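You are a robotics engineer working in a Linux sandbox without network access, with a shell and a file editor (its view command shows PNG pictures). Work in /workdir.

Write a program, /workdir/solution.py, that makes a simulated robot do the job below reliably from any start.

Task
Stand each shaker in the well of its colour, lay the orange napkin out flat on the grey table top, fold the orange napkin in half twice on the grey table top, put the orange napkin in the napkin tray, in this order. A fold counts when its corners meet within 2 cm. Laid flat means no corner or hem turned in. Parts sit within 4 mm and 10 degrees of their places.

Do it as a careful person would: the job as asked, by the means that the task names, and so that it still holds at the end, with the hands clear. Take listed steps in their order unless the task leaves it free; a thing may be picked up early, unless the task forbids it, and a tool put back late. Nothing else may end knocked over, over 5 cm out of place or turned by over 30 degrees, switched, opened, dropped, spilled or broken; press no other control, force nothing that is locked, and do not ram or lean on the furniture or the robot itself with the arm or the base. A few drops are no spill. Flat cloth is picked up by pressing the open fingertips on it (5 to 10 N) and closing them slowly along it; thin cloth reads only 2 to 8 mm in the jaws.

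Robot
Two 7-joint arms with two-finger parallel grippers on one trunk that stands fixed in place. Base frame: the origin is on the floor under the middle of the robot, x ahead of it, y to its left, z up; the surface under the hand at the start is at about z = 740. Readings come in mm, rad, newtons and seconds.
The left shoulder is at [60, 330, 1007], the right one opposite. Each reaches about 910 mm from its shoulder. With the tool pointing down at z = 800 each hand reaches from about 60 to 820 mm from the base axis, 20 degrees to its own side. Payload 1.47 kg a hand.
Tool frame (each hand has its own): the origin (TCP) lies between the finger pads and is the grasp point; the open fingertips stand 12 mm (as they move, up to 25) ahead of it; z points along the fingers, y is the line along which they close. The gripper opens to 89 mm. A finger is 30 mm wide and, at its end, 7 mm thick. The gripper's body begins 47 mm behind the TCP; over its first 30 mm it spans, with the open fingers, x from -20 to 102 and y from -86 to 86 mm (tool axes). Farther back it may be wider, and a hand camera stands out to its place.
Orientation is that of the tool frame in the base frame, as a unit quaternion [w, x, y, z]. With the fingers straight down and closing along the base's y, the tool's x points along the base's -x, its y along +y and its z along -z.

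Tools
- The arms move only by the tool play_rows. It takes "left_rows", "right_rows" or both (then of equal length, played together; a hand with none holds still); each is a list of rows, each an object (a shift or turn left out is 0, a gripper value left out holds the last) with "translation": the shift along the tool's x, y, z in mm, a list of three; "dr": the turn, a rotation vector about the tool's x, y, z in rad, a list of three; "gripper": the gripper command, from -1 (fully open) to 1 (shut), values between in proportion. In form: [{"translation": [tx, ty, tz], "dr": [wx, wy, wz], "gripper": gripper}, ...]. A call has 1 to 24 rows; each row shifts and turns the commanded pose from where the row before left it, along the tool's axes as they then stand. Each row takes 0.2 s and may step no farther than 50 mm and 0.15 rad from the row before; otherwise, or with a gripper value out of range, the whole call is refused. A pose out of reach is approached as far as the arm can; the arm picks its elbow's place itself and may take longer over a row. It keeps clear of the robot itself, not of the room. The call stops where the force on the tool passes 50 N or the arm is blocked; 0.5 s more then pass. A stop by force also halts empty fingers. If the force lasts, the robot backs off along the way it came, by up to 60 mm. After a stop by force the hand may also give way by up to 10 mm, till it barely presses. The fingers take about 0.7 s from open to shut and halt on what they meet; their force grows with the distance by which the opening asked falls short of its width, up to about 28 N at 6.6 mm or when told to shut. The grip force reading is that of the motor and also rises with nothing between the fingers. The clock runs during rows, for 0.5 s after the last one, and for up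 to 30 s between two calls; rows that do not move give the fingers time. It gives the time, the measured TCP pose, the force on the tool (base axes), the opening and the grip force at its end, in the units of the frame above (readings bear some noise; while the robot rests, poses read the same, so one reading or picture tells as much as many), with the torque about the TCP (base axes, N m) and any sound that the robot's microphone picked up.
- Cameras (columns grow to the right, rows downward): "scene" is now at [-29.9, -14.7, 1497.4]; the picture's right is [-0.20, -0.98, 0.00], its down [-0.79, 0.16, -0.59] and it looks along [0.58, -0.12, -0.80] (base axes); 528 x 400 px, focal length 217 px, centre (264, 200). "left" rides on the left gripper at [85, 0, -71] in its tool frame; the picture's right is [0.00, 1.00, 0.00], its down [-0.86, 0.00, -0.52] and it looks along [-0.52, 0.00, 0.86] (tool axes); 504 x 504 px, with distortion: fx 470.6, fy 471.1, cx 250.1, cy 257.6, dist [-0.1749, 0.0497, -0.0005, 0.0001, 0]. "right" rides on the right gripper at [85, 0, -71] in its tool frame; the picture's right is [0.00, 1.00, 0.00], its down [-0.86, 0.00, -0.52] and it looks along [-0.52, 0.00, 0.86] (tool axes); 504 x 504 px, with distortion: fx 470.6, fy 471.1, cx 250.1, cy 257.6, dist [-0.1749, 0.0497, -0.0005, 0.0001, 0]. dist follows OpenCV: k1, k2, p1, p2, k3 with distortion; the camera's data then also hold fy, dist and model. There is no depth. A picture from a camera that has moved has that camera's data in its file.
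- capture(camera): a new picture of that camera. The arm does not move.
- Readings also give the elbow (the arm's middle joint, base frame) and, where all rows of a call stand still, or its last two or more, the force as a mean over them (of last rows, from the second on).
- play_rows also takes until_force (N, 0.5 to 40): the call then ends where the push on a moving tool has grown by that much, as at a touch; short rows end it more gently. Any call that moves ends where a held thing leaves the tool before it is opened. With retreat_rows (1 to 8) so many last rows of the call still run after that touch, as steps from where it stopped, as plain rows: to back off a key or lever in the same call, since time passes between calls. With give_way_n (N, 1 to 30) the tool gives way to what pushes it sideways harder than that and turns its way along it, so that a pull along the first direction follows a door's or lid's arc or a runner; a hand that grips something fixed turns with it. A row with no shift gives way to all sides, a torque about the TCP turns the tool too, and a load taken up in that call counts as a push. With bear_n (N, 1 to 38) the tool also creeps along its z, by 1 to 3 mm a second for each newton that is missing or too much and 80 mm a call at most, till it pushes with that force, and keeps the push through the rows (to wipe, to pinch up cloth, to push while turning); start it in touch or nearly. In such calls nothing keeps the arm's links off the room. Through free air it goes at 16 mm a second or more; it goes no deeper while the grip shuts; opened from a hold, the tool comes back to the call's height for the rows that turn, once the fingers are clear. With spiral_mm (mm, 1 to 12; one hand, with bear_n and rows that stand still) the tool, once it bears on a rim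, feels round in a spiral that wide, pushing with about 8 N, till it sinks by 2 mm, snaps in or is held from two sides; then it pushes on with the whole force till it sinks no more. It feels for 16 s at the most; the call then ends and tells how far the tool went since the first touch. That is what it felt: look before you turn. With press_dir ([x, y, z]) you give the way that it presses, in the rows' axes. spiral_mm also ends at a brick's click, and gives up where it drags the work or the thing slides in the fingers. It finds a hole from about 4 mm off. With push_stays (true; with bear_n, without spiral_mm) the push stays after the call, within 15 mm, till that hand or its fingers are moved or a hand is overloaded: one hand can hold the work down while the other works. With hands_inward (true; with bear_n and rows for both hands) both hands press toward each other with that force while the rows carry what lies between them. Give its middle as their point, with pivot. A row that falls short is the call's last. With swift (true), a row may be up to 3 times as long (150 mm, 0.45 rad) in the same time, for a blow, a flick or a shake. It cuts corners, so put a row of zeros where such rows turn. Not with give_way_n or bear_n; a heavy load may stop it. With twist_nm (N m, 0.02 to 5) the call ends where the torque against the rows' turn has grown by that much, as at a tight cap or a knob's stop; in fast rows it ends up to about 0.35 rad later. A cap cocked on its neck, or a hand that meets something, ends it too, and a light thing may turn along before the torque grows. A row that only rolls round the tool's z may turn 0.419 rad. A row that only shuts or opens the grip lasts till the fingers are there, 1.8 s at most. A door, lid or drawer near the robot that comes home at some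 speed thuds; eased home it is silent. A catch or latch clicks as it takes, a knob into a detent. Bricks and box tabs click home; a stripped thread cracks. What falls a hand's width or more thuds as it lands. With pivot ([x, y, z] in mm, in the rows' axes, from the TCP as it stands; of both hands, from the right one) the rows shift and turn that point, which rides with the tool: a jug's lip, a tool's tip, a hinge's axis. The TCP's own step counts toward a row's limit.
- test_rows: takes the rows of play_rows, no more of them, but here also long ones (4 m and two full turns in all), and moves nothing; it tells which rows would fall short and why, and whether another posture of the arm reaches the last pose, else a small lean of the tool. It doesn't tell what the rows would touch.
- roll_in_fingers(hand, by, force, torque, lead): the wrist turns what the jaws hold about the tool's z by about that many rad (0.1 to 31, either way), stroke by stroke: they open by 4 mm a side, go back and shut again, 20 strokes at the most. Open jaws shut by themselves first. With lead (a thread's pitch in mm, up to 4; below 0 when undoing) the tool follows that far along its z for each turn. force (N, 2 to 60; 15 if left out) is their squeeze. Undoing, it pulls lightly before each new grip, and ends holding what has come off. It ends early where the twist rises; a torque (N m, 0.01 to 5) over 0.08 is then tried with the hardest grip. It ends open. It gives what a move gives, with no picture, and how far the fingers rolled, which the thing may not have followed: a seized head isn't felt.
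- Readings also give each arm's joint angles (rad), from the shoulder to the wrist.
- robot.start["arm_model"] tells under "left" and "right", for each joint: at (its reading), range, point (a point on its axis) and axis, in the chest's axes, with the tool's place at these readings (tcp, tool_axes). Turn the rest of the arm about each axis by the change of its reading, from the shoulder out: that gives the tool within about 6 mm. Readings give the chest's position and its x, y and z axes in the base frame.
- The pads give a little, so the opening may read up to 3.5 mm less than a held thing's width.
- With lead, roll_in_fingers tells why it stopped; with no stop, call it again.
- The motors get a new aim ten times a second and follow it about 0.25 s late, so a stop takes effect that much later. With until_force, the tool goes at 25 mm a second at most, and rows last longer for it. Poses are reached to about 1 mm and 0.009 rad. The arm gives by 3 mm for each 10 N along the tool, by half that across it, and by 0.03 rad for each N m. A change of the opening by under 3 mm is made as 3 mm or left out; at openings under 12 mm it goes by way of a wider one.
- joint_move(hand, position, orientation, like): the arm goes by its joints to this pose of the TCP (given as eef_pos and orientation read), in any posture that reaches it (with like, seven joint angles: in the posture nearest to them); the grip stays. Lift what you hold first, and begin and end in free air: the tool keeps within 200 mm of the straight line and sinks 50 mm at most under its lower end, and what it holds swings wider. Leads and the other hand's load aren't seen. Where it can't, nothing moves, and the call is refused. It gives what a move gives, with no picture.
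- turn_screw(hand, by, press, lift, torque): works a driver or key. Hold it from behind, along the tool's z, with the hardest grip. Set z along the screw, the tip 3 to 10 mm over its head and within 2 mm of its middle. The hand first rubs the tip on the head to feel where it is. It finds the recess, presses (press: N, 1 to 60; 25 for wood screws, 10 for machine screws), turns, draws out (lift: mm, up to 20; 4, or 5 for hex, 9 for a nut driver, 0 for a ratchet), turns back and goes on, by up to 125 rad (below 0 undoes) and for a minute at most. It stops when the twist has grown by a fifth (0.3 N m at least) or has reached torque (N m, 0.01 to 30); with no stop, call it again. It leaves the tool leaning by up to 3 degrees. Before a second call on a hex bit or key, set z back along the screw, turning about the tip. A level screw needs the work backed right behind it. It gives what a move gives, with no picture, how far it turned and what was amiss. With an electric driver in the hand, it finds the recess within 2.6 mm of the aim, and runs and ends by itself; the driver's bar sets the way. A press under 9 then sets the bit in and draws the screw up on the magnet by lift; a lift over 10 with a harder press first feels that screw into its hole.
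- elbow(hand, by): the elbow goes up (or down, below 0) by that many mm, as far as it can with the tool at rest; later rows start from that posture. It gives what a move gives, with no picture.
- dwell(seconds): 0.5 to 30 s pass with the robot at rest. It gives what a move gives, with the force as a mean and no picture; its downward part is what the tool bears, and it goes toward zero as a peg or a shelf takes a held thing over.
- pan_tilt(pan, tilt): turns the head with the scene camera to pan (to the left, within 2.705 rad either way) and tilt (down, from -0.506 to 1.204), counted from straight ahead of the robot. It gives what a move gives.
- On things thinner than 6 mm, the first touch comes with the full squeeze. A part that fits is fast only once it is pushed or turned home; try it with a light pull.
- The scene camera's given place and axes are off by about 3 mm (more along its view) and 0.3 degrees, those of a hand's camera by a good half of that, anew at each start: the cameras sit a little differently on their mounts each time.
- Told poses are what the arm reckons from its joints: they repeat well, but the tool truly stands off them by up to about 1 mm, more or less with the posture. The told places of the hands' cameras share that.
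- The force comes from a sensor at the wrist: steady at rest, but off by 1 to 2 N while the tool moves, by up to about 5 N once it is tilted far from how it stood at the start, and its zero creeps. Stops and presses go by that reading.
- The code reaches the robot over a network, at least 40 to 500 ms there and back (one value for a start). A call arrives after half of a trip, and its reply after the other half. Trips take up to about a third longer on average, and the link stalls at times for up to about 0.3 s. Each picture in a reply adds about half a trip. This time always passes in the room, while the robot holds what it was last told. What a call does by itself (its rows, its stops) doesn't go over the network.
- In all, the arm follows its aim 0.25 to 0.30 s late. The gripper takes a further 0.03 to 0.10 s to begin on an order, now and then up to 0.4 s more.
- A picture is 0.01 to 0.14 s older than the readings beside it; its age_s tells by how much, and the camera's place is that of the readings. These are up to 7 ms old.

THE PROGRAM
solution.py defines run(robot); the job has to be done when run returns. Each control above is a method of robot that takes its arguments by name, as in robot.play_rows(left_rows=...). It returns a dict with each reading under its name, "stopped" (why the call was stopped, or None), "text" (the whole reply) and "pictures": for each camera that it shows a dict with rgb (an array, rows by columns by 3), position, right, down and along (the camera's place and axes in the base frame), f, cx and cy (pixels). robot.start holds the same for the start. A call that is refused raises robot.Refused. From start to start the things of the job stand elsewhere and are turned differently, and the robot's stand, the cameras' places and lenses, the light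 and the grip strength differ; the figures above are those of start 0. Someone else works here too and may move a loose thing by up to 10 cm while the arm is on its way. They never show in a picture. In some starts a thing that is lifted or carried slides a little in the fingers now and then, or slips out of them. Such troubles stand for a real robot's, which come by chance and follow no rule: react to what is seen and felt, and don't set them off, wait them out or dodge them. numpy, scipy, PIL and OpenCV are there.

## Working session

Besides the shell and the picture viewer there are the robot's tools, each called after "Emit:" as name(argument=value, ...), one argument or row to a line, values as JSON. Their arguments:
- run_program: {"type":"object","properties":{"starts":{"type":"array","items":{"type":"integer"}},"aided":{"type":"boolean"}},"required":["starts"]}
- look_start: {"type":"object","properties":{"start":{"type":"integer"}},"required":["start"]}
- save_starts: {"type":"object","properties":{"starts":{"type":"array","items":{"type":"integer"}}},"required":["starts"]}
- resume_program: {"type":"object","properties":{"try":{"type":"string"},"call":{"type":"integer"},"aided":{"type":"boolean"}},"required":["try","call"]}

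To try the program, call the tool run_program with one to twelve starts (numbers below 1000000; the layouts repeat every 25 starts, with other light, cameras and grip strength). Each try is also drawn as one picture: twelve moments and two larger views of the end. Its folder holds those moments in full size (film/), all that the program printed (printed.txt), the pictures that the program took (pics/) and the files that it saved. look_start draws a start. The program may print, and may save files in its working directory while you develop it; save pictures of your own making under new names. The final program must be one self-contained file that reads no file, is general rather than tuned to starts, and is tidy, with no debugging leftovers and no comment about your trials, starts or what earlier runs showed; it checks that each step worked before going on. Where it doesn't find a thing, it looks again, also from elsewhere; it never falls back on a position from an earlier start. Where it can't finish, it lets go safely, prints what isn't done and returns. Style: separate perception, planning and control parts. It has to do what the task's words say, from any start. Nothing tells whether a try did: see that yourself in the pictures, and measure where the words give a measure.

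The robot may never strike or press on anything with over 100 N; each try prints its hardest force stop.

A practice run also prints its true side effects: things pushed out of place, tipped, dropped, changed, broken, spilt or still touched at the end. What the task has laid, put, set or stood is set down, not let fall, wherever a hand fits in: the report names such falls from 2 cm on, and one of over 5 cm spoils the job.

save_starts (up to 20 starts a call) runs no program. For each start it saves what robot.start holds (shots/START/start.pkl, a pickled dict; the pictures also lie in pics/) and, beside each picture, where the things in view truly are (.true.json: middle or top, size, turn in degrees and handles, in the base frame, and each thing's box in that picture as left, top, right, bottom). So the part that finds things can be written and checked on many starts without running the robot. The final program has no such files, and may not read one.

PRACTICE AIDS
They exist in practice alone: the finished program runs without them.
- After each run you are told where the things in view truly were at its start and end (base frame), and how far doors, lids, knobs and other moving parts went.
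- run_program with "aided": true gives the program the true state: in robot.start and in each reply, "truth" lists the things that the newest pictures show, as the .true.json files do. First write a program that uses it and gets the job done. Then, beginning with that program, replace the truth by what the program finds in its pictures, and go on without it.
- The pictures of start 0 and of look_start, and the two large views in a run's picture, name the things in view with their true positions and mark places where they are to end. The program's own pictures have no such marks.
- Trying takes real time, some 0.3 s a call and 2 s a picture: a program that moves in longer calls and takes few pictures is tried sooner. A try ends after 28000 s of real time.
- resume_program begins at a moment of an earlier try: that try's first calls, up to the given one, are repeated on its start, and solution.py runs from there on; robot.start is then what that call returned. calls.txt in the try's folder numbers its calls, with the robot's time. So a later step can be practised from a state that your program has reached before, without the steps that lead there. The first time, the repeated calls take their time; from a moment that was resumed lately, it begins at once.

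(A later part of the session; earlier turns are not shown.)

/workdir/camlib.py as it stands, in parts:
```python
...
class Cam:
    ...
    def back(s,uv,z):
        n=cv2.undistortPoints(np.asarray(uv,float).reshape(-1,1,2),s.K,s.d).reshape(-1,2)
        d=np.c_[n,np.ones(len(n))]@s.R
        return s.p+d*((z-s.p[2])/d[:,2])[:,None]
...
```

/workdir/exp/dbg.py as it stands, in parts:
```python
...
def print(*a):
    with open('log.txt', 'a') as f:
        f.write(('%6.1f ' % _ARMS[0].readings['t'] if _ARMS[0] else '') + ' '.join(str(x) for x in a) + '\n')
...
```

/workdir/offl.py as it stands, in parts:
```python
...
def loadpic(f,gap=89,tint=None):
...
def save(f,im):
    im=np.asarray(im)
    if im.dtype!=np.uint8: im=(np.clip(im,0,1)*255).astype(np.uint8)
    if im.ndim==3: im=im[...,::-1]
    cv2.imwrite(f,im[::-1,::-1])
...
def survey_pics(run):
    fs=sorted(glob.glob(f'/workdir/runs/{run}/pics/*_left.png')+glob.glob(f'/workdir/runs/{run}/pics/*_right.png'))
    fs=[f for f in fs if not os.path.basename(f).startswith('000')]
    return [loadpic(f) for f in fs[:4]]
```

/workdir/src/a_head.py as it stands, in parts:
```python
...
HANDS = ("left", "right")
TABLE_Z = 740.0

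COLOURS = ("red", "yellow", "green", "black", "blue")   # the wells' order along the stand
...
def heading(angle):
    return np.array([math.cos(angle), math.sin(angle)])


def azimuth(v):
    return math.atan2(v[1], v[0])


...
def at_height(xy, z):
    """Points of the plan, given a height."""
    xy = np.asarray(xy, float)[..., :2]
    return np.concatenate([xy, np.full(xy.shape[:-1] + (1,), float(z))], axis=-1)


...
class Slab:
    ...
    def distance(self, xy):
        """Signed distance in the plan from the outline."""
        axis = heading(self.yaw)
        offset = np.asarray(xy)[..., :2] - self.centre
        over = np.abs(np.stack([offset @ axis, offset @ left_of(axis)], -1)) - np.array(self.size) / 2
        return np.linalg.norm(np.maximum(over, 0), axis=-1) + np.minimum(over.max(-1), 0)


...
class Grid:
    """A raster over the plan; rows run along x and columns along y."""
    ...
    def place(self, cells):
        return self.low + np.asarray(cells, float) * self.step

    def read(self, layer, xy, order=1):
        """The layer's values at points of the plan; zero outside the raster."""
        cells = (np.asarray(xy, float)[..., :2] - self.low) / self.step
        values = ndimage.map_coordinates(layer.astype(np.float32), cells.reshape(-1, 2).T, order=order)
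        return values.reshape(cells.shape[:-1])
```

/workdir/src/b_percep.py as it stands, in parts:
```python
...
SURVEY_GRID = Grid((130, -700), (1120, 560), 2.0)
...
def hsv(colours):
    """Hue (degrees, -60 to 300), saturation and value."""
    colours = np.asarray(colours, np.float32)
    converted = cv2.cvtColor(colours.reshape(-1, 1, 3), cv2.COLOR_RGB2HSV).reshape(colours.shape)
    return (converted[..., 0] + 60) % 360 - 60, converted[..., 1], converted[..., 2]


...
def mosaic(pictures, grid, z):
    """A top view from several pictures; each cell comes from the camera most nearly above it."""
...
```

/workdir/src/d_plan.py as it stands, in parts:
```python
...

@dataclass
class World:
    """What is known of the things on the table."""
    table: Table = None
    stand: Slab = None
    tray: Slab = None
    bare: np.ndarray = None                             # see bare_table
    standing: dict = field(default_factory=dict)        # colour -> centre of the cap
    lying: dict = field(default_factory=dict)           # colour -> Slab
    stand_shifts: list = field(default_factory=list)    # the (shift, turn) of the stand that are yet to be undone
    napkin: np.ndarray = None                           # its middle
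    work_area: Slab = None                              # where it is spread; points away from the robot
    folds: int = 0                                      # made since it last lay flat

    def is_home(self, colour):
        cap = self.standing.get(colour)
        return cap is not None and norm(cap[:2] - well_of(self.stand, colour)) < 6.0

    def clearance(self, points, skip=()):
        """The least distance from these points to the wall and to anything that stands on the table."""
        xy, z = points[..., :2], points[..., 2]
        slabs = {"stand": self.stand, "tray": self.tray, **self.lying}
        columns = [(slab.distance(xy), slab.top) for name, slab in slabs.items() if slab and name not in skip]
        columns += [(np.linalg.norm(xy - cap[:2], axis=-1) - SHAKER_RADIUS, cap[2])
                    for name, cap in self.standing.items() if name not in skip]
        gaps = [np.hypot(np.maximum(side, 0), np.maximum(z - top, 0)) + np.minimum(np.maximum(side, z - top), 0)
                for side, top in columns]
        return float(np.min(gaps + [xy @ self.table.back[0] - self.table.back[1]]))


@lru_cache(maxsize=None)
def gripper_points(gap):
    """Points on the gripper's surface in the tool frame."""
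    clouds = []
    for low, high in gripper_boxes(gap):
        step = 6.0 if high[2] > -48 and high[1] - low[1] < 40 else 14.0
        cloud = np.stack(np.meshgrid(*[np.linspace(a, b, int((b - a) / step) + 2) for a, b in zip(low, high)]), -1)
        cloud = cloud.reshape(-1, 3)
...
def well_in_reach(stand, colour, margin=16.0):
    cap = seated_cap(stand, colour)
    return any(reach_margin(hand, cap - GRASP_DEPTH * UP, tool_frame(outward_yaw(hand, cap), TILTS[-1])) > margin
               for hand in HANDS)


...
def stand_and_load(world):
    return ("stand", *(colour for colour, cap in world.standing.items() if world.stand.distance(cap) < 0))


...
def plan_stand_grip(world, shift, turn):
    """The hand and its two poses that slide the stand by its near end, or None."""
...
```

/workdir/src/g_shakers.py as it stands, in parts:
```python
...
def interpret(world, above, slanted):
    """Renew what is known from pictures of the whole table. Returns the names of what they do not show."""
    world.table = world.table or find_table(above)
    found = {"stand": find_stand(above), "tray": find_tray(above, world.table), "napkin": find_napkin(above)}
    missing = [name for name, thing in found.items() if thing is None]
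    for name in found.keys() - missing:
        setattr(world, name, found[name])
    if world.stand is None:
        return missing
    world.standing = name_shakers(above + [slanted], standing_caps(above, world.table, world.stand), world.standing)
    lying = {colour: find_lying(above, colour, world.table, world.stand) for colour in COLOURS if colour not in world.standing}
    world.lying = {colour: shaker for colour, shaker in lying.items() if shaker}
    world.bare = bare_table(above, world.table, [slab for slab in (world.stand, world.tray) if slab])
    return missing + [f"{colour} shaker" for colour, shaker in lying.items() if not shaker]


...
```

```bash
cd /workdir; cat exp/dbg.py exp/r1.py exp/e13.py offl.py t8.py t10.py lg.sh; ls runs
```

```text
import functools, inspect, traceback
_ARMS = [None]
def print(*a):
    with open('log.txt', 'a') as f:
        f.write(('%6.1f ' % _ARMS[0].readings['t'] if _ARMS[0] else '') + ' '.join(str(x) for x in a) + '\n')
def dsave(name, im):
    im = np.asarray(im)
    if im.dtype != np.uint8:
        im = (np.clip(im, 0, 1) * 255).astype(np.uint8)
    if im.ndim == 3:
        im = im[..., ::-1]
    cv2.imwrite(name, im[::-1, ::-1])
np.set_printoptions(suppress=True, precision=1, linewidth=250, legacy='1.25')
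def tr(arms, label=''):
    for t in arms.readings.get('truth') or []:
        if t['name'] == 'orange napkin':
            c = np.array(t['own_corners'])
            D = lambda i, j: int(round(norm(c[i] - c[j])))
            print('   TRUTH', label, c.astype(int).tolist(), t.get('lies_open'), t.get('top_z'), 'sides', [D(k, (k + 1) % 4) for k in range(4)], 'diag', D(0, 2), D(1, 3))
            return c
def st(arms, label):
    print(label, arms.readings.get('stopped'), *[(h[0], arms.position(h), arms.gap(h), arms.force(h)) for h in HANDS])
def draw(n, name, s=1.0):
    im=(np.clip(n.colours,0,1)*255).astype(np.uint8)[::-1,::-1,::-1].copy()
    def px(p):
        c=(np.array(p[:2])-n.grid.low)/n.grid.step
        return int(round((n.grid.shape[1]-1-c[1])*s)),int(round((n.grid.shape[0]-1-c[0])*s))
    for p in n.outline[::4]: cv2.circle(im,px(p),0,(255,255,0),-1)
    for p in n.quad.corners: cv2.circle(im,px(p),2,(255,0,0),-1)
    for c in n.corners:
        cv2.line(im,px(c.tip+4*c.outward),px(c.tip+15*c.outward),(0,255,0) if c.quality>.4 else (0,0,255),1)
        cv2.putText(im,'%d'%(c.quality*100),px(c.tip+22*c.outward+[0,8]),0,0.4,(0,0,0),1)
    r0, c0 = np.array(px(n.outline.max(0) + 45))[::-1].clip(0); r1, c1 = np.array(px(n.outline.min(0) - 45))[::-1]
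    im = im[r0:r1, c0:c1].copy()
    cv2.putText(im, name[:-4], (2, 12), 0, 0.45, (255, 0, 0), 1)
    cv2.imwrite(name, im)
_init0 = Arms.__init__
def _init(self, robot):
    _init0(self, robot); _ARMS[0] = self; self.calls = 0
Arms.__init__ = _init
_take0 = Arms._take
def _take(self, reply):
    self.calls += 1
    s = reply.get('stopped')
    r = _take0(self, reply)
    if s and 'changed by as much' not in s: print('   STOPPED', s[:200])
    if 'short' in reply.get('text', ''): print('   SHORT', [l[:260] for l in reply['text'].split('\n') if 'short' in l])
    return r
Arms._take = _take
_n0 = Napkin.__init__
def _n(self, *a, **k):
    _n0(self, *a, **k)
    name = 'n%04d%s.png' % (_ARMS[0].readings['t'], 'c' if self.grid.step < 1 else '')
    draw(self, name)
    print('  ', name, 'area %.3f' % (self.area / NAPKIN_SIDE ** 2), 'cut' if self.cut_off else '', 'len', self.quad.lengths, 'gaps', self.corner_gaps(), 'rag %.1f' % self.raggedness(), 'mid', self.quad.centre,
          [(c.tip.round().astype(int).tolist(), round(c.quality, 2)) for c in self.corners if c.quality > .25])
    if self.grid.step >= 1: tr(_ARMS[0])
Napkin.__init__ = _n
def _trace(name, result=False):
    f = globals().get(name)
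    if f is None: return
    @functools.wraps(f)
    def g(*a, **k):
        if not result: print('>', name, 'call', _ARMS[0].calls, [x for x in a if isinstance(x, (str, int, float))])
        r = f(*a, **k)
        if result: print('=', name, str(r).replace('\n', '')[:420])
        return r
    globals()[name] = g
for _f in 'survey stand_shakers bring_home spread_napkin hang_and_lay take_corner smooth_corner draw_out let_go make_fold put_in_tray'.split(): _trace(_f)
for _f in 'plan_work_area plan_spread pull_taut without_camera_error plan_first_fold plan_second_fold'.split(): _trace(_f, True)
_rub0 = Arms.rub
def _rub(self, strokes, force):
    _rub0(self, strokes, force)
    print('   rub', *[(h[0], s.gaps, self.position(h), self.gap(h), self.force(h)) for h, s in strokes.items()])
Arms.rub = _rub
_cc0 = Arms.carry_cloth
def _cc(self, waypoints, pace):
    try: _cc0(self, waypoints, pace)
    finally: print('   carry', *[(h[0], self.position(h) - p[0], self.gap(h)) for h, p in waypoints[-1].items()])
Arms.carry_cloth = _cc
SPY = True
_cc1 = Arms.carry_cloth
def _cc2(self, waypoints, pace):
    _cc1(self, waypoints, pace)
    if SPY and len(waypoints[0]) == 1 and inspect.stack()[1].function in ('make_fold', 'put_in_tray'):
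        self.look(list(waypoints[0])[0]); tr(self, 'carried')
Arms.carry_cloth = _cc2
_rub1 = Arms.rub
def _rub2(self, strokes, force):
    _rub1(self, strokes, force)
    if SPY and inspect.stack()[1].function in ('make_fold', 'put_in_tray'):
        self.look(list(strokes)[0]); tr(self, 'rubbed')
Arms.rub = _rub2
def run(robot):
    arms, world = Arms(robot), World()
    import os
    print(os.getcwd(), os.listdir('.'))
    try:
        if arms.readings['t'] < 1:
            for hand in HANDS:
                arms.swing(hand, *REST[hand])
            stand_shakers(arms, world)
        else:
            survey(arms, world)
        do_napkin(arms, world)
    except Exception as t:
        print('TROUBLE', traceback.format_exc()[-500:])
        arms.look('scene')
        return
    arms.rest()
    print('done')
def knock(arms, world, colour, rng):
    cap = world.standing[colour]
    for _ in range(60):
        a = rng.uniform(-math.pi, math.pi); d = heading(a)
        hand = 'left' if cap[1] > -40 else 'right'
        frame = tool_frame(closing_yaw(left_of(d), outward_yaw(hand, cap)))
        p0 = fingertip_pose(cap[:2] - 44 * d, 54, frame); p1 = fingertip_pose(cap[:2] + 4 * d, 54, frame)
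        land = np.array([cap[:2] + s * d for s in (20, 50, 82)])
        if (reach_margin(hand, *p1) > 15 and reach_margin(hand, *p0) > 15 and min(gripper_clearance(world, *p, 0.0, (colour,)) for p in (p0, p1)) > 6
                and world.clearance(at_height(land, 750), (colour,)) > 22 and SURVEY_GRID.read(world.bare, land[1:]).min() > -5):
            arms.rest(other_hand(hand))
            arms.travel({hand: p0}, 0.0)
            arms.move({hand: [Step(*p1)]}, pace=8.0)
            arms.lift(70, hand)
            del world.standing[colour]
            world.lying[colour] = Slab(cap[:2] + 50 * d, a, (80, 50), 776)
            print('knocked', colour, int(np.degrees(a)))
            return
    print('no knock', colour)
def shaker_truth(arms, label):
    print('   ST', label, [(t['name'][:6], np.round(t['middle']).astype(int).tolist(), t.get('turned', t.get('turn'))) for t in arms.readings.get('truth') or [] if ('shaker' in t['name'] or 'stand' in t['name']) and 'middle' in t])
for _f in 'stand_up carry_lying slide_stand put_aside'.split(): _trace(_f)
for _f in 'find_lying lying_cap plan_stand_shift'.split(): _trace(_f, True)
def run(robot):
    import os
    arms, world = Arms(robot), World()
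    start = int(os.path.basename(os.getcwd()).split('start')[1])
    try:
        for hand in HANDS: arms.swing(hand, *REST[hand])
        if start % 25 not in (18, 23):
            survey(arms, world)
            rng = np.random.default_rng(start)
            for colour in rng.permutation(COLOURS)[:4]:
                knock(arms, world, str(colour), rng)
        stand_shakers(arms, world)
    except Exception as t:
        print('TROUBLE', traceback.format_exc()[-500:])
    arms.rest()
    arms.look('scene')
    print('done')
import json, glob, cv2, numpy as np, os, time
for _f in sorted(glob.glob('/workdir/src/[a-y]_*.py')): exec(compile(open(_f).read(), _f, 'exec'))
np.set_printoptions(suppress=True, precision=1, linewidth=250, legacy='1.25')
def loadpic(f,gap=89,tint=None):
    f=f[:-4] if f.endswith('.png') else f
    d=json.load(open(f+'.json')); d['rgb']=cv2.imread(f+'.png')[...,::-1]
    tool=None
    if 'scene' not in f:
        C=np.array([[0,1,0],[-0.856,0,-0.517],[-0.517,0,0.856]]); A=np.array([d['right'],d['down'],d['along']])
        R=A.T@C; tool=(np.array(d['position'])-R@CAMERA_IN_TOOL,R)
    p=Picture(d,tool,gap)
    p.rgb/= (p.table_tint() if tint is None else tint).astype(np.float32)
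    return p
def truth(s):
    T={}
    for c in ('scene','left','right'):
        for th in json.load(open(f'/workdir/shots/{s%25}/pics/000_{c}.true.json'))['things']:
            T[th['name']+('_top' if 'top' in th else '')]=th
    return T
NAMES=dict(zip(COLOURS,['paprika shaker','garlic shaker','parsley shaker','pepper shaker','sea salt shaker']))
def save(f,im):
    im=np.asarray(im)
    if im.dtype!=np.uint8: im=(np.clip(im,0,1)*255).astype(np.uint8)
    if im.ndim==3: im=im[...,::-1]
    cv2.imwrite(f,im[::-1,::-1])
def draw_napkin(n, label=''):
    im=(np.clip(n.colours,0,1)*255).astype(np.uint8)[::-1,::-1,::-1].copy()
    def px(p):
        c=(np.array(p[:2])-n.grid.low)/n.grid.step
        return int(round((n.grid.shape[1]-1-c[1]))),int(round((n.grid.shape[0]-1-c[0])))
    for p in n.outline[::4]: cv2.circle(im,px(p),0,(255,255,0),-1)
    for c in n.corners:
        cv2.line(im,px(c.tip+4*c.outward),px(c.tip+15*c.outward),(0,255,0) if c.quality>.4 else (0,0,255),1)
        cv2.putText(im,'%d'%(c.quality*100),px(c.tip+22*c.outward+[0,8]),0,0.4,(0,0,0),1)
    r0, c0 = np.array(px(n.outline.max(0) + 45))[::-1].clip(0); r1, c1 = np.array(px(n.outline.min(0) - 45))[::-1]
    im = im[r0:r1, c0:c1].copy()
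    cv2.putText(im, label, (2, 12), 0, 0.45, (255, 0, 0), 1)
    return im
def survey_pics(run):
    fs=sorted(glob.glob(f'/workdir/runs/{run}/pics/*_left.png')+glob.glob(f'/workdir/runs/{run}/pics/*_right.png'))
    fs=[f for f in fs if not os.path.basename(f).startswith('000')]
    return [loadpic(f) for f in fs[:4]]
from offl import *
for run in ['007_start18','007_start23']:
    P=survey_pics(run); w=World(); t0=time.time()
    print(interpret(w,P,loadpic(f'runs/{run}/pics/000_scene.png')), time.time()-t0, w.stand, w.tray)
    t0=time.time(); sh=plan_stand_shift(w); print(sh, time.time()-t0)
    print(plan_stand_grip(w,*sh))
    w.stand=w.stand.moved(*sh)
    for c in COLOURS:
        t=plan_transfer(w,c,seated_cap(w.stand,c)); print(c,t)
    print(free_spots(w,np.array([600,0])))
    w.standing={c:seated_cap(w.stand,c) for c in COLOURS}
    print(plan_stand_grip(w,-sh[0],-sh[1]))
P=[loadpic('runs/025_start1/pics/'+n) for n in '094_left 095_right 097_left 098_right'.split()]
w=World(); t0=time.time(); print(interpret(w,P,loadpic('runs/025_start1/pics/092_scene')), time.time()-t0, w.lying, w.standing)
for s in cap_ends(w.lying['red']):
    t0=time.time(); c=plan_stand_up(w,'red',s); print(s,c and (c.hand,[p for p,_ in c.poses]),time.time()-t0)
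t0=time.time(); c=plan_relay(w,'red'); print(c and (c.hand,c.width,[p for p,_ in c.poses]),time.time()-t0)
from offl import *
from mont import mont
import re,sys
def views(run):
    """(label, picture file) for the top views, by matching times"""
    log=open(f'runs/{run}/log.txt').read().split('\n')
    fs=sorted(glob.glob(f'runs/{run}/pics/*_left.png')+glob.glob(f'runs/{run}/pics/*_right.png'))
    out=[]
    for f in fs:
        d=json.load(open(f[:-4]+'.json'))
        if d['position'][2]>1100 and d['along'][2]<-0.98: out.append(f)
    return out
def relief(n):
    grey=np.log(n.colours[...,0]+0.02)
    inside=ndimage.binary_erosion(n.mask,iterations=int(5/n.grid.step))
    w=ndimage.binary_erosion(n.mask,iterations=2).astype(np.float32)
    blur=lambda s: cv2.GaussianBlur(grey*w,(0,0),s/n.grid.step)/(cv2.GaussianBlur(w,(0,0),s/n.grid.step)+1e-6)
    return np.abs(blur(1.0)-blur(5.0))*inside
ims=[]
for run in ['024_start3','025_start1','025_start3','025_start5','025_start6']:
    fs=views(run)[-7:]
    tint={}
    last=None
    for f in fs:
        p=loadpic(f)
        try: n=Napkin(p,Grid.around(p.place,290,1.0))
        except Exception: continue
        a=n.area/273**2
        if a>0.7 or (last and abs(a-last)<0.004): continue
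        last=a
        r=relief(n)
        print(run,f[-14:],round(a,3),n.quad.lengths,'rel max %.3f'%r.max(),[(int((r>t).sum())) for t in (0.03,0.05,0.08)])
        im=draw_napkin(n,run[4:]+' %.2f'%a)
        n.colours=np.dstack([r*8]*3); ims.append(np.vstack([im,draw_napkin(n)]))
mont(ims,'m0.png',6,0.8)
#!/bin/bash
# compact log view: lg.sh run [from-pattern]
sed -n "/${2:-plan_work_area}/,\$p" /workdir/runs/$1/log.txt | sed 's/array//g; s/, */,/g; s/  */ /g; s/(\[ */[/g; s/\])/]/g' | grep -v -E '= plan_(spread|first|second)|without_camera|c\.png|> take_corner' | awk '{k=$2 $3 $4 $5} !(/TRUTH/ && k==last){print} /TRUTH/{last=k}' | sed -E 's/ mid \[.*//' | cut -c1-220
003_start23
004_start9
005_start0
006_start0
007_start1
007_start12
007_start18
007_start2
007_start23
007_start3
007_start5
007_start9
008_start0
008_start2
008_start4
008_start9
009_start0
009_start4
009_start9
010_start0
010_start2
010_start4
011_start2
012_start2
013_start2
014_start2
015_start2
016_start2
017_start2
018_start2
019_start2
020_start2
021_start2
022_start2
023_start2
024_start1
024_start3
024_start5
024_start6
025_start1
025_start3
025_start5
025_start6
026_start2
027_start2
028_start18
028_start23
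028_start7
028_start8
```

```bash
cd /workdir; cat > t12.py <<'EOF'
from offl import *
run='028_start18'
fs=sorted(glob.glob(f'runs/{run}/pics/*.png')); print([os.path.basename(f) for f in fs[:12]])
P=survey_pics(run); w=World()
print(interpret(w,P,loadpic([f for f in fs if 'scene' in f][1])), w.stand, w.tray, w.standing)
col,seen=mosaic(P,SURVEY_GRID,TABLE_Z)
im=col.copy(); im[w.bare<0]*=np.array([1,.6,.6])
save('m0.png',np.hstack([im,col]))
empty=COLOURS
from collections import Counter
C=Counter()
for shift, turn in product(Grid((-120, -100), (20, 100), 10.0).xy.reshape(-1, 2), np.radians(np.arange(-24, 25, 4))):
    moved=w.stand.moved(shift,turn)
    if not all(well_in_reach(moved, c, 26.0) for c in empty): C['reach']+=1; continue
    outline = np.vstack([w.stand.moved(share * shift, share * turn).outline() for share in (0.33, 0.66, 1.0)])
    fresh = outline[w.stand.distance(outline) > 20.0]
    if w.clearance(at_height(outline, TABLE_Z), stand_and_load(w)) <= 8.0: C['clear']+=1; continue
    if not np.all(SURVEY_GRID.read(w.bare, fresh) > 0.0): C['bare']+=1; print('bare',shift,np.degrees(turn),SURVEY_GRID.read(w.bare, fresh).min(), fresh[SURVEY_GRID.read(w.bare, fresh).argmin()]); continue
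    if not plan_stand_grip(w,shift,turn): C['grip']+=1; print('grip',shift,np.degrees(turn)); continue
    C['ok']+=1
print(C)
EOF
python3 t12.py | tail -40
```

```text
['000_left.png', '000_right.png', '000_scene.png', '004_scene.png', '006_left.png', '007_right.png', '010_left.png', '011_right.png', '014_scene.png', '016_left.png', '017_right.png', '020_left.png']
[] Slab(centre=array([880., 114.]), yaw=0.7853981633974483, size=(288.0, 60.0), top=762.0) Slab(centre=array([ 689., -168.]), yaw=0.0, size=(196.0, 196.0), top=764.0) {'black': array([680.8, 120.9, 804. ]), 'green': array([708.8, 184.3, 804. ]), 'yellow': array([691.7,  -7.7, 804. ]), 'red': array([596.3, 102.5, 804. ]), 'blue': array([566.3, 276.9, 804. ])}
Counter({'reach': 2215, 'clear': 1880})
```

View /workdir/m0.png

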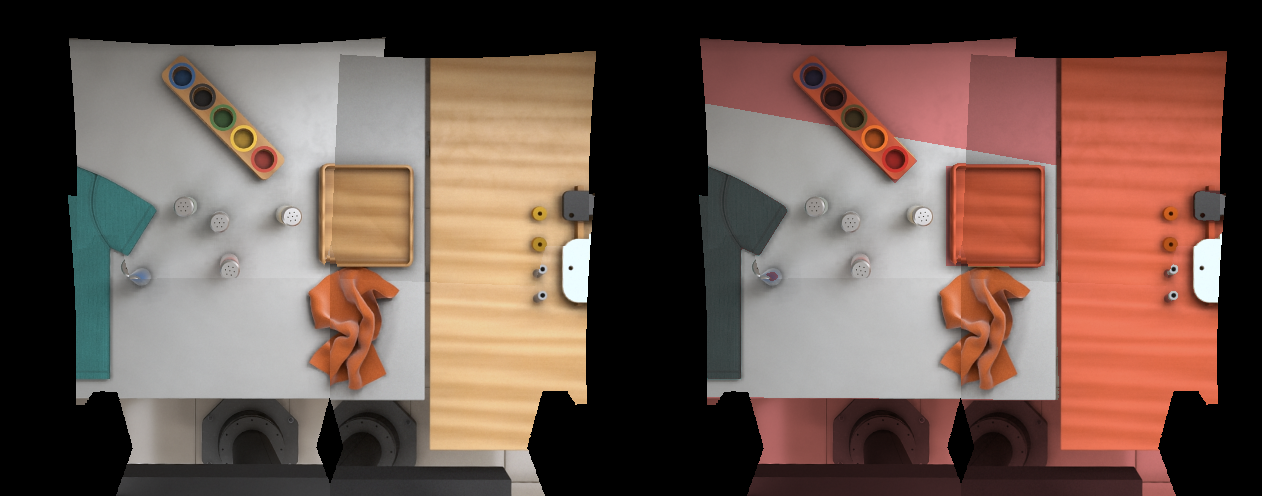

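```bash
cd /workdir; python3 - <<'EOF'
import re
p='src/b_percep.py'; s=open(p).read()
i=s.index('@dataclass\nclass Table:')
s=s[:i]+'''@dataclass
class Table:
    """The grey top, between its front edge and the wall."""
    inward: np.ndarray
    front: float

    def to_wall(self, xy):
        return self.front + TABLE_DEPTH - np.asarray(xy)[..., :2] @ self.inward

    def margin(self, xy):
        return np.minimum(self.to_wall(xy), TABLE_DEPTH - self.to_wall(xy))


def find_table(pictures):
    """The table by its front edge, the first long straight line toward the robot at which the grey ends; or None."""
    grid = SURVEY_GRID
    colours, seen = mosaic(pictures, grid, TABLE_Z)
    colours = cv2.GaussianBlur(colours, (0, 0), 0.8)
    _, saturation, value = hsv(colours)
    grey = seen & (saturation < 0.16) & (value > 0.5 * np.median(value[seen]))
    logs = np.log(colours + 0.02)
    change = np.roll(logs, 2, 0) - np.roll(logs, -2, 0)
    sharp = np.abs(change).max(-1) + 3 * np.ptp(change, axis=-1) > 0.2
    points = grid.xy[sharp & np.roll(grey, -5, 0) & np.roll(grey, -12, 0) & np.roll(seen, 3, 0)]
    bins = np.arange(140.0, 400.0, 2.0)
    lines = []
    for skew in np.radians(np.arange(-12, 12.1, 0.5)):
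        votes = ndimage.uniform_filter1d(np.histogram(points @ heading(skew), bins)[0].astype(float), 3)
        lines += [(votes[k], bins[k] + 1, skew) for k in np.flatnonzero(votes > 30)]
    if not lines:
        return None
    farthest = max(offset for votes, offset, _ in lines if votes > 0.6 * max(lines)[0])
    _, offset, skew = max(line for line in lines if line[1] > farthest - 10)
    return Table(heading(skew), offset)


'''
open(p,'w').write(s)
p='src/a_head.py'; s=open(p).read()
s=s.replace('TABLE_Z = 740.0','TABLE_Z, TABLE_DEPTH = 740.0, 718.0')
open(p,'w').write(s)
p='src/d_plan.py'; s=open(p).read()
s=s.replace("[xy @ self.table.back[0] - self.table.back[1]]","[self.table.to_wall(xy)]")
open(p,'w').write(s)
p='src/g_shakers.py'; s=open(p).read()
s=s.replace("""    world.table = world.table or find_table(above)
""","""    world.table = world.table or find_table(above)
    if world.table is None:
        return ["table's edge"]
""")
open(p,'w').write(s)
EOF
cat > t13.py <<'EOF'
from offl import *
for run in sorted(os.listdir('runs')):
    try:
        P=survey_pics(run)
        if len(P)<4 or P[0].place[2]<1250: continue
        t=find_table(P); print(run, t.front, round(np.degrees(azimuth(t.inward)),1))
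    except Exception as e: print(run,'ERR',e)
EOF
python3 t13.py; python3 t12.py | tail -12
```

```text
007_start1 223.0 0.0
007_start12 221.0 0.5
007_start18 323.0 -0.5
007_start2 223.0 0.0
007_start23 321.0 0.0
007_start3 221.0 0.0
007_start5 223.0 0.0
007_start9 221.0 0.0
008_start0 223.0 0.0
008_start2 223.0 0.0
008_start4 227.0 0.0
008_start9 221.0 0.0
009_start0 223.0 0.0
009_start4 227.0 0.0
009_start9 221.0 0.0
010_start0 223.0 0.0
010_start2 223.0 0.0
010_start4 227.0 0.0
014_start2 219.0 1.5
015_start2 223.0 0.0
017_start2 223.0 0.0
018_start2 223.0 0.0
019_start2 223.0 0.0
024_start1 223.0 0.0
024_start3 221.0 0.0
024_start5 223.0 0.0
024_start6 223.0 0.0
025_start1 223.0 0.0
025_start3 221.0 0.0
025_start5 223.0 0.0
025_start6 223.0 0.0
026_start2 223.0 0.0
027_start2 223.0 0.0
028_start18 323.0 -0.5
028_start23 321.0 0.0
028_start7 223.0 0.0
028_start8 275.0 0.0
grip [-20.  90.] 24.000000000000004
grip [-20. 100.] 20.0
grip [-20. 100.] 24.000000000000004
grip [-10.  30.] 24.000000000000004
grip [-10.  40.] 24.000000000000004
grip [-10.  50.] 24.000000000000004
grip [-10.  60.] 24.000000000000004
grip [-10.  70.] 24.000000000000004
grip [-10.  80.] 24.000000000000004
grip [-10.  90.] 24.000000000000004
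grip [-10. 100.] 24.000000000000004
Counter({'reach': 2215, 'clear': 1339, 'grip': 398, 'ok': 143})
```

```bash
cd /workdir; cp -r src src_bak3; grep -E "rub|TRUTH|area" runs/027_start2/log.txt | sed 's/array//g; s/, */,/g; s/  */ /g' | cut -c1-200 | tail -50; ./lg.sh 025_start6 make_fold | tail -32
```

```text
 254.1 n0254.png area 0.981 len [272.8 273.6 262.8 269.5] gaps [7. 1.9 1.1 2.8] rag 4.8 mid [389.8 -73.8] [([262,-208],0.47),([529,-206],0.95),([519,65],1.0),([253,55],0.93)]
 254.1 TRUTH [[252,53,741],[262,-211,745],[529,-211,741],[519,62,744]] 0.98 750.0 sides [264,267,273,267] diag 383 375
 254.1 TRUTH pre [[252,53,741],[262,-211,745],[529,-211,741],[519,62,744]] 0.98 750.0 sides [264,267,273,267] diag 383 375
 269.8 TRUTH post [[268,60,741],[282,-209,745],[513,-209,741],[505,66,743]] 0.88 754.0 sides [269,231,275,237] diag 364 354
 280.6 rub ('l',(0.0,38),([388.4,43.5,765.6]),38.4,([-0.1,-0.2,5.9])) ('r',(0.0,38),([ 393.9,-192.2,765.2]),37.6,([-0.6,-0.5,6.2]))
 285.9 n0285.png area 0.976 len [273.8 267.4 266.3 269.3] gaps [8.2 3.9 0.6 3.1] rag 6.3 mid [391.9 -71.8] [([265,-206],0.5),([528,-204],0.87),([522,66],0.9),([257,58],0.99)]
 285.9 TRUTH [[255,57,741],[265,-209,745],[529,-208,741],[521,62,744]] 0.98 747.0 sides [266,264,270,266] diag 381 373
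 285.9 TRUTH pre [[255,57,741],[265,-209,745],[529,-208,741],[521,62,744]] 0.98 747.0 sides [266,264,270,266] diag 381 373
 307.7 TRUTH post [[277,56,741],[285,-205,747],[517,-212,741],[511,62,744]] 0.87 758.0 sides [261,232,274,234] diag 360 350
 319.8 rub ('l',(0.0,50),([311.3,43.7,764. ]),50.4,([-1. ,-0.9,6.3])) ('r',(0.0,50),([ 314.4,-189.1,763.5]),50.4,([-0.9,0.4,5.8]))
 324.9 n0324.png area 0.927 len [260.4 271.2 246.3 271.7] gaps [6.8 3.5 0.4 2.7] rag 4.6 mid [386.3 -72.1] [([262,-205],0.57),([513,-209],0.97),([509,65],0.99),([261,61],0.99)]
 324.9 TRUTH [[259,59,741],[261,-207,746],[514,-212,741],[509,61,744]] 0.92 758.0 sides [266,253,273,250] diag 372 365
 324.9 TRUTH pre [[259,59,741],[261,-207,746],[514,-212,741],[509,61,744]] 0.92 758.0 sides [266,253,273,250] diag 372 365
 346.0 TRUTH post [[259,59,741],[262,-209,746],[499,-212,749],[495,62,743]] 0.88 753.0 sides [268,237,274,236] diag 362 357
 361.3 rub ('l',(0.0,38),([460.7,47.2,765.4]),37.6,([0.1,0.2,4.5])) ('r',(0.0,38),([ 466.7,-190.7,765. ]),38.0,([-1.1,-0.2,6.7]))
 366.5 n0366.png area 0.932 len [251.4 267.4 254.3 279.6] gaps [6.5 5.5 1.3 6.1] rag 6.8 mid [385.3 -67.9] [([264,-205],0.53),([506,-205],0.89),([510,69],0.98),([256,65],0.98)]
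 366.5 TRUTH [[254,61,741],[264,-207,746],[505,-211,741],[508,64,744]] 0.92 756.0 sides [268,241,275,254] diag 370 365
 366.5 TRUTH pre [[254,61,741],[264,-207,746],[505,-211,741],[508,64,744]] 0.92 756.0 sides [268,241,275,254] diag 370 365
 382.0 TRUTH post [[278,65,741],[286,-207,746],[510,-210,741],[510,65,744]] 0.86 757.0 sides [272,224,275,232] diag 360 352
 399.0 rub ('l',(0.0,50),([347. ,52.4,764. ]),50.0,([-0.9,0. ,6.5])) ('r',(0.0,50),([ 350. ,-188.3,764.4]),50.4,([-1. ,-0.2,5.5]))
 404.2 n0404.png area 0.924 len [249.6 271.6 249.8 276.7] gaps [6.1 4.2 0.6 5.1] rag 5.5 mid [389.4 -67.9] [([271,-205],0.57),([512,-205],0.93),([513,70],1.0),([260,63],0.98)]
 404.2 TRUTH [[258,60,741],[270,-207,745],[511,-210,741],[510,65,744]] 0.93 757.0 sides [267,241,275,252] diag 370 363
 404.2 TRUTH pre [[258,60,741],[270,-207,745],[511,-210,741],[510,65,744]] 0.93 757.0 sides [267,241,275,252] diag 370 363
 420.0 TRUTH post [[256,61,741],[270,-207,746],[499,-205,741],[493,65,745]] 0.88 755.0 sides [268,229,270,237] diag 360 352
 432.2 rub ('l',(0.0,38),([426.6,53. ,765.5]),38.0,([-0.7,-0.2,5.8])) ('r',(0.0,38),([ 430.6,-186.9,765.3]),38.0,([-0.8,0.5,5.3]))
 394.7 > make_fold call 212 []
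 414.6 rub ('l',(44.0,0.0),[388.8,48. ,766.7],1.9,[0.8,-0.8,8.5]) ('r',(44.0,0.0),[367. ,-186.7,766.2],4.4,[0.9,-0.2,6.9])
 414.6 TRUTH rubbed [[274,78,747],[252,-196,741],[488,-220,741],[507,53,743]] 0.86 757.0 sides [275,237,274,234] diag 367 356
 418.4 carry ('l',[-1.2,-0.4,-3.9],1.9) ('r',[-0.6,-1.3,-2.8],1.9)
 423.1 carry ('l',[-0. ,0.6,-0.3],1.9) ('r',[0.4,0.7,0.6],1.9)
 430.3 n0430.png area 0.499 len [132.1 273.9 137. 273.4] gaps [2. 2.7 2.3 0.5] rag 3.4
 430.3 TRUTH [[320,37,749],[322,-237,742],[321,-237,741],[326,35,741]] 0.51 749.0 sides [274,1,272,10] diag 274 272
 434.2 n0434.png area 0.499 len [132.3 273.5 136.6 274.1] gaps [2.2 2.5 2.5 0.5] rag 3.5
 434.2 > make_fold call 226 []
 450.2 rub ('r',(46.0,0.0),[385.6,-106.3,766.3],5.5,[-0.4,0.7,7.7])
 450.2 TRUTH rubbed [[321,18,750],[325,-225,742],[323,-225,741],[326,17,741]] 0.44 763.0 sides [243,2,242,10] diag 243 242
 457.2 carry ('r',[-1.3,0.2,-2.8],5.2)
 457.2 TRUTH carried [[259,-308,755],[216,-312,751],[217,-310,745],[238,-314,745]] 0.09 888.0 sides [43,6,21,24] diag 43 23
 462.0 carry ('r',[0.6,0.4,-0.1],5.2)
 462.0 TRUTH carried [[324,-298,741],[315,-304,742],[313,-302,741],[314,-309,741]] 0.25 761.0 sides [11,3,7,15] diag 12 5
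 468.8 n0468.png area 0.264 len [141.3 140. 140.8 135.8] gaps [3.3 1.3 3.7 1.6] rag 2.5
 468.8 TRUTH [[324,-298,741],[316,-304,742],[313,-302,741],[314,-309,741]] 0.26 756.0 sides [10,4,7,15] diag 12 5
 468.8 > put_in_tray call 239 []
 478.9 rub ('r',(30.0,0.0),[433.9,-366.8,767.3],5.2,[1.3,-0.9,7.5])
 478.9 TRUTH rubbed [[324,-298,741],[316,-304,742],[313,-303,741],[314,-309,741]] 0.24 766.0 sides [10,3,6,15] diag 12 5
 483.5 carry ('r',[-2.9,-0.8,-3.6],5.2)
 483.5 TRUTH carried [[526,-300,746],[521,-306,748],[519,-303,746],[519,-309,746]] 0.25 768.0 sides [8,4,6,11] diag 8 4
 490.4 n0490.png area 0.280 len [144.4 145.6 145. 138.9] gaps [2.9 1. 5.1 0.8] rag 3.3
 490.4 TRUTH [[526,-300,746],[521,-306,748],[519,-303,746],[519,-309,746]] 0.27 761.0 sides [8,4,6,11] diag 8 4
 492.5 done
```

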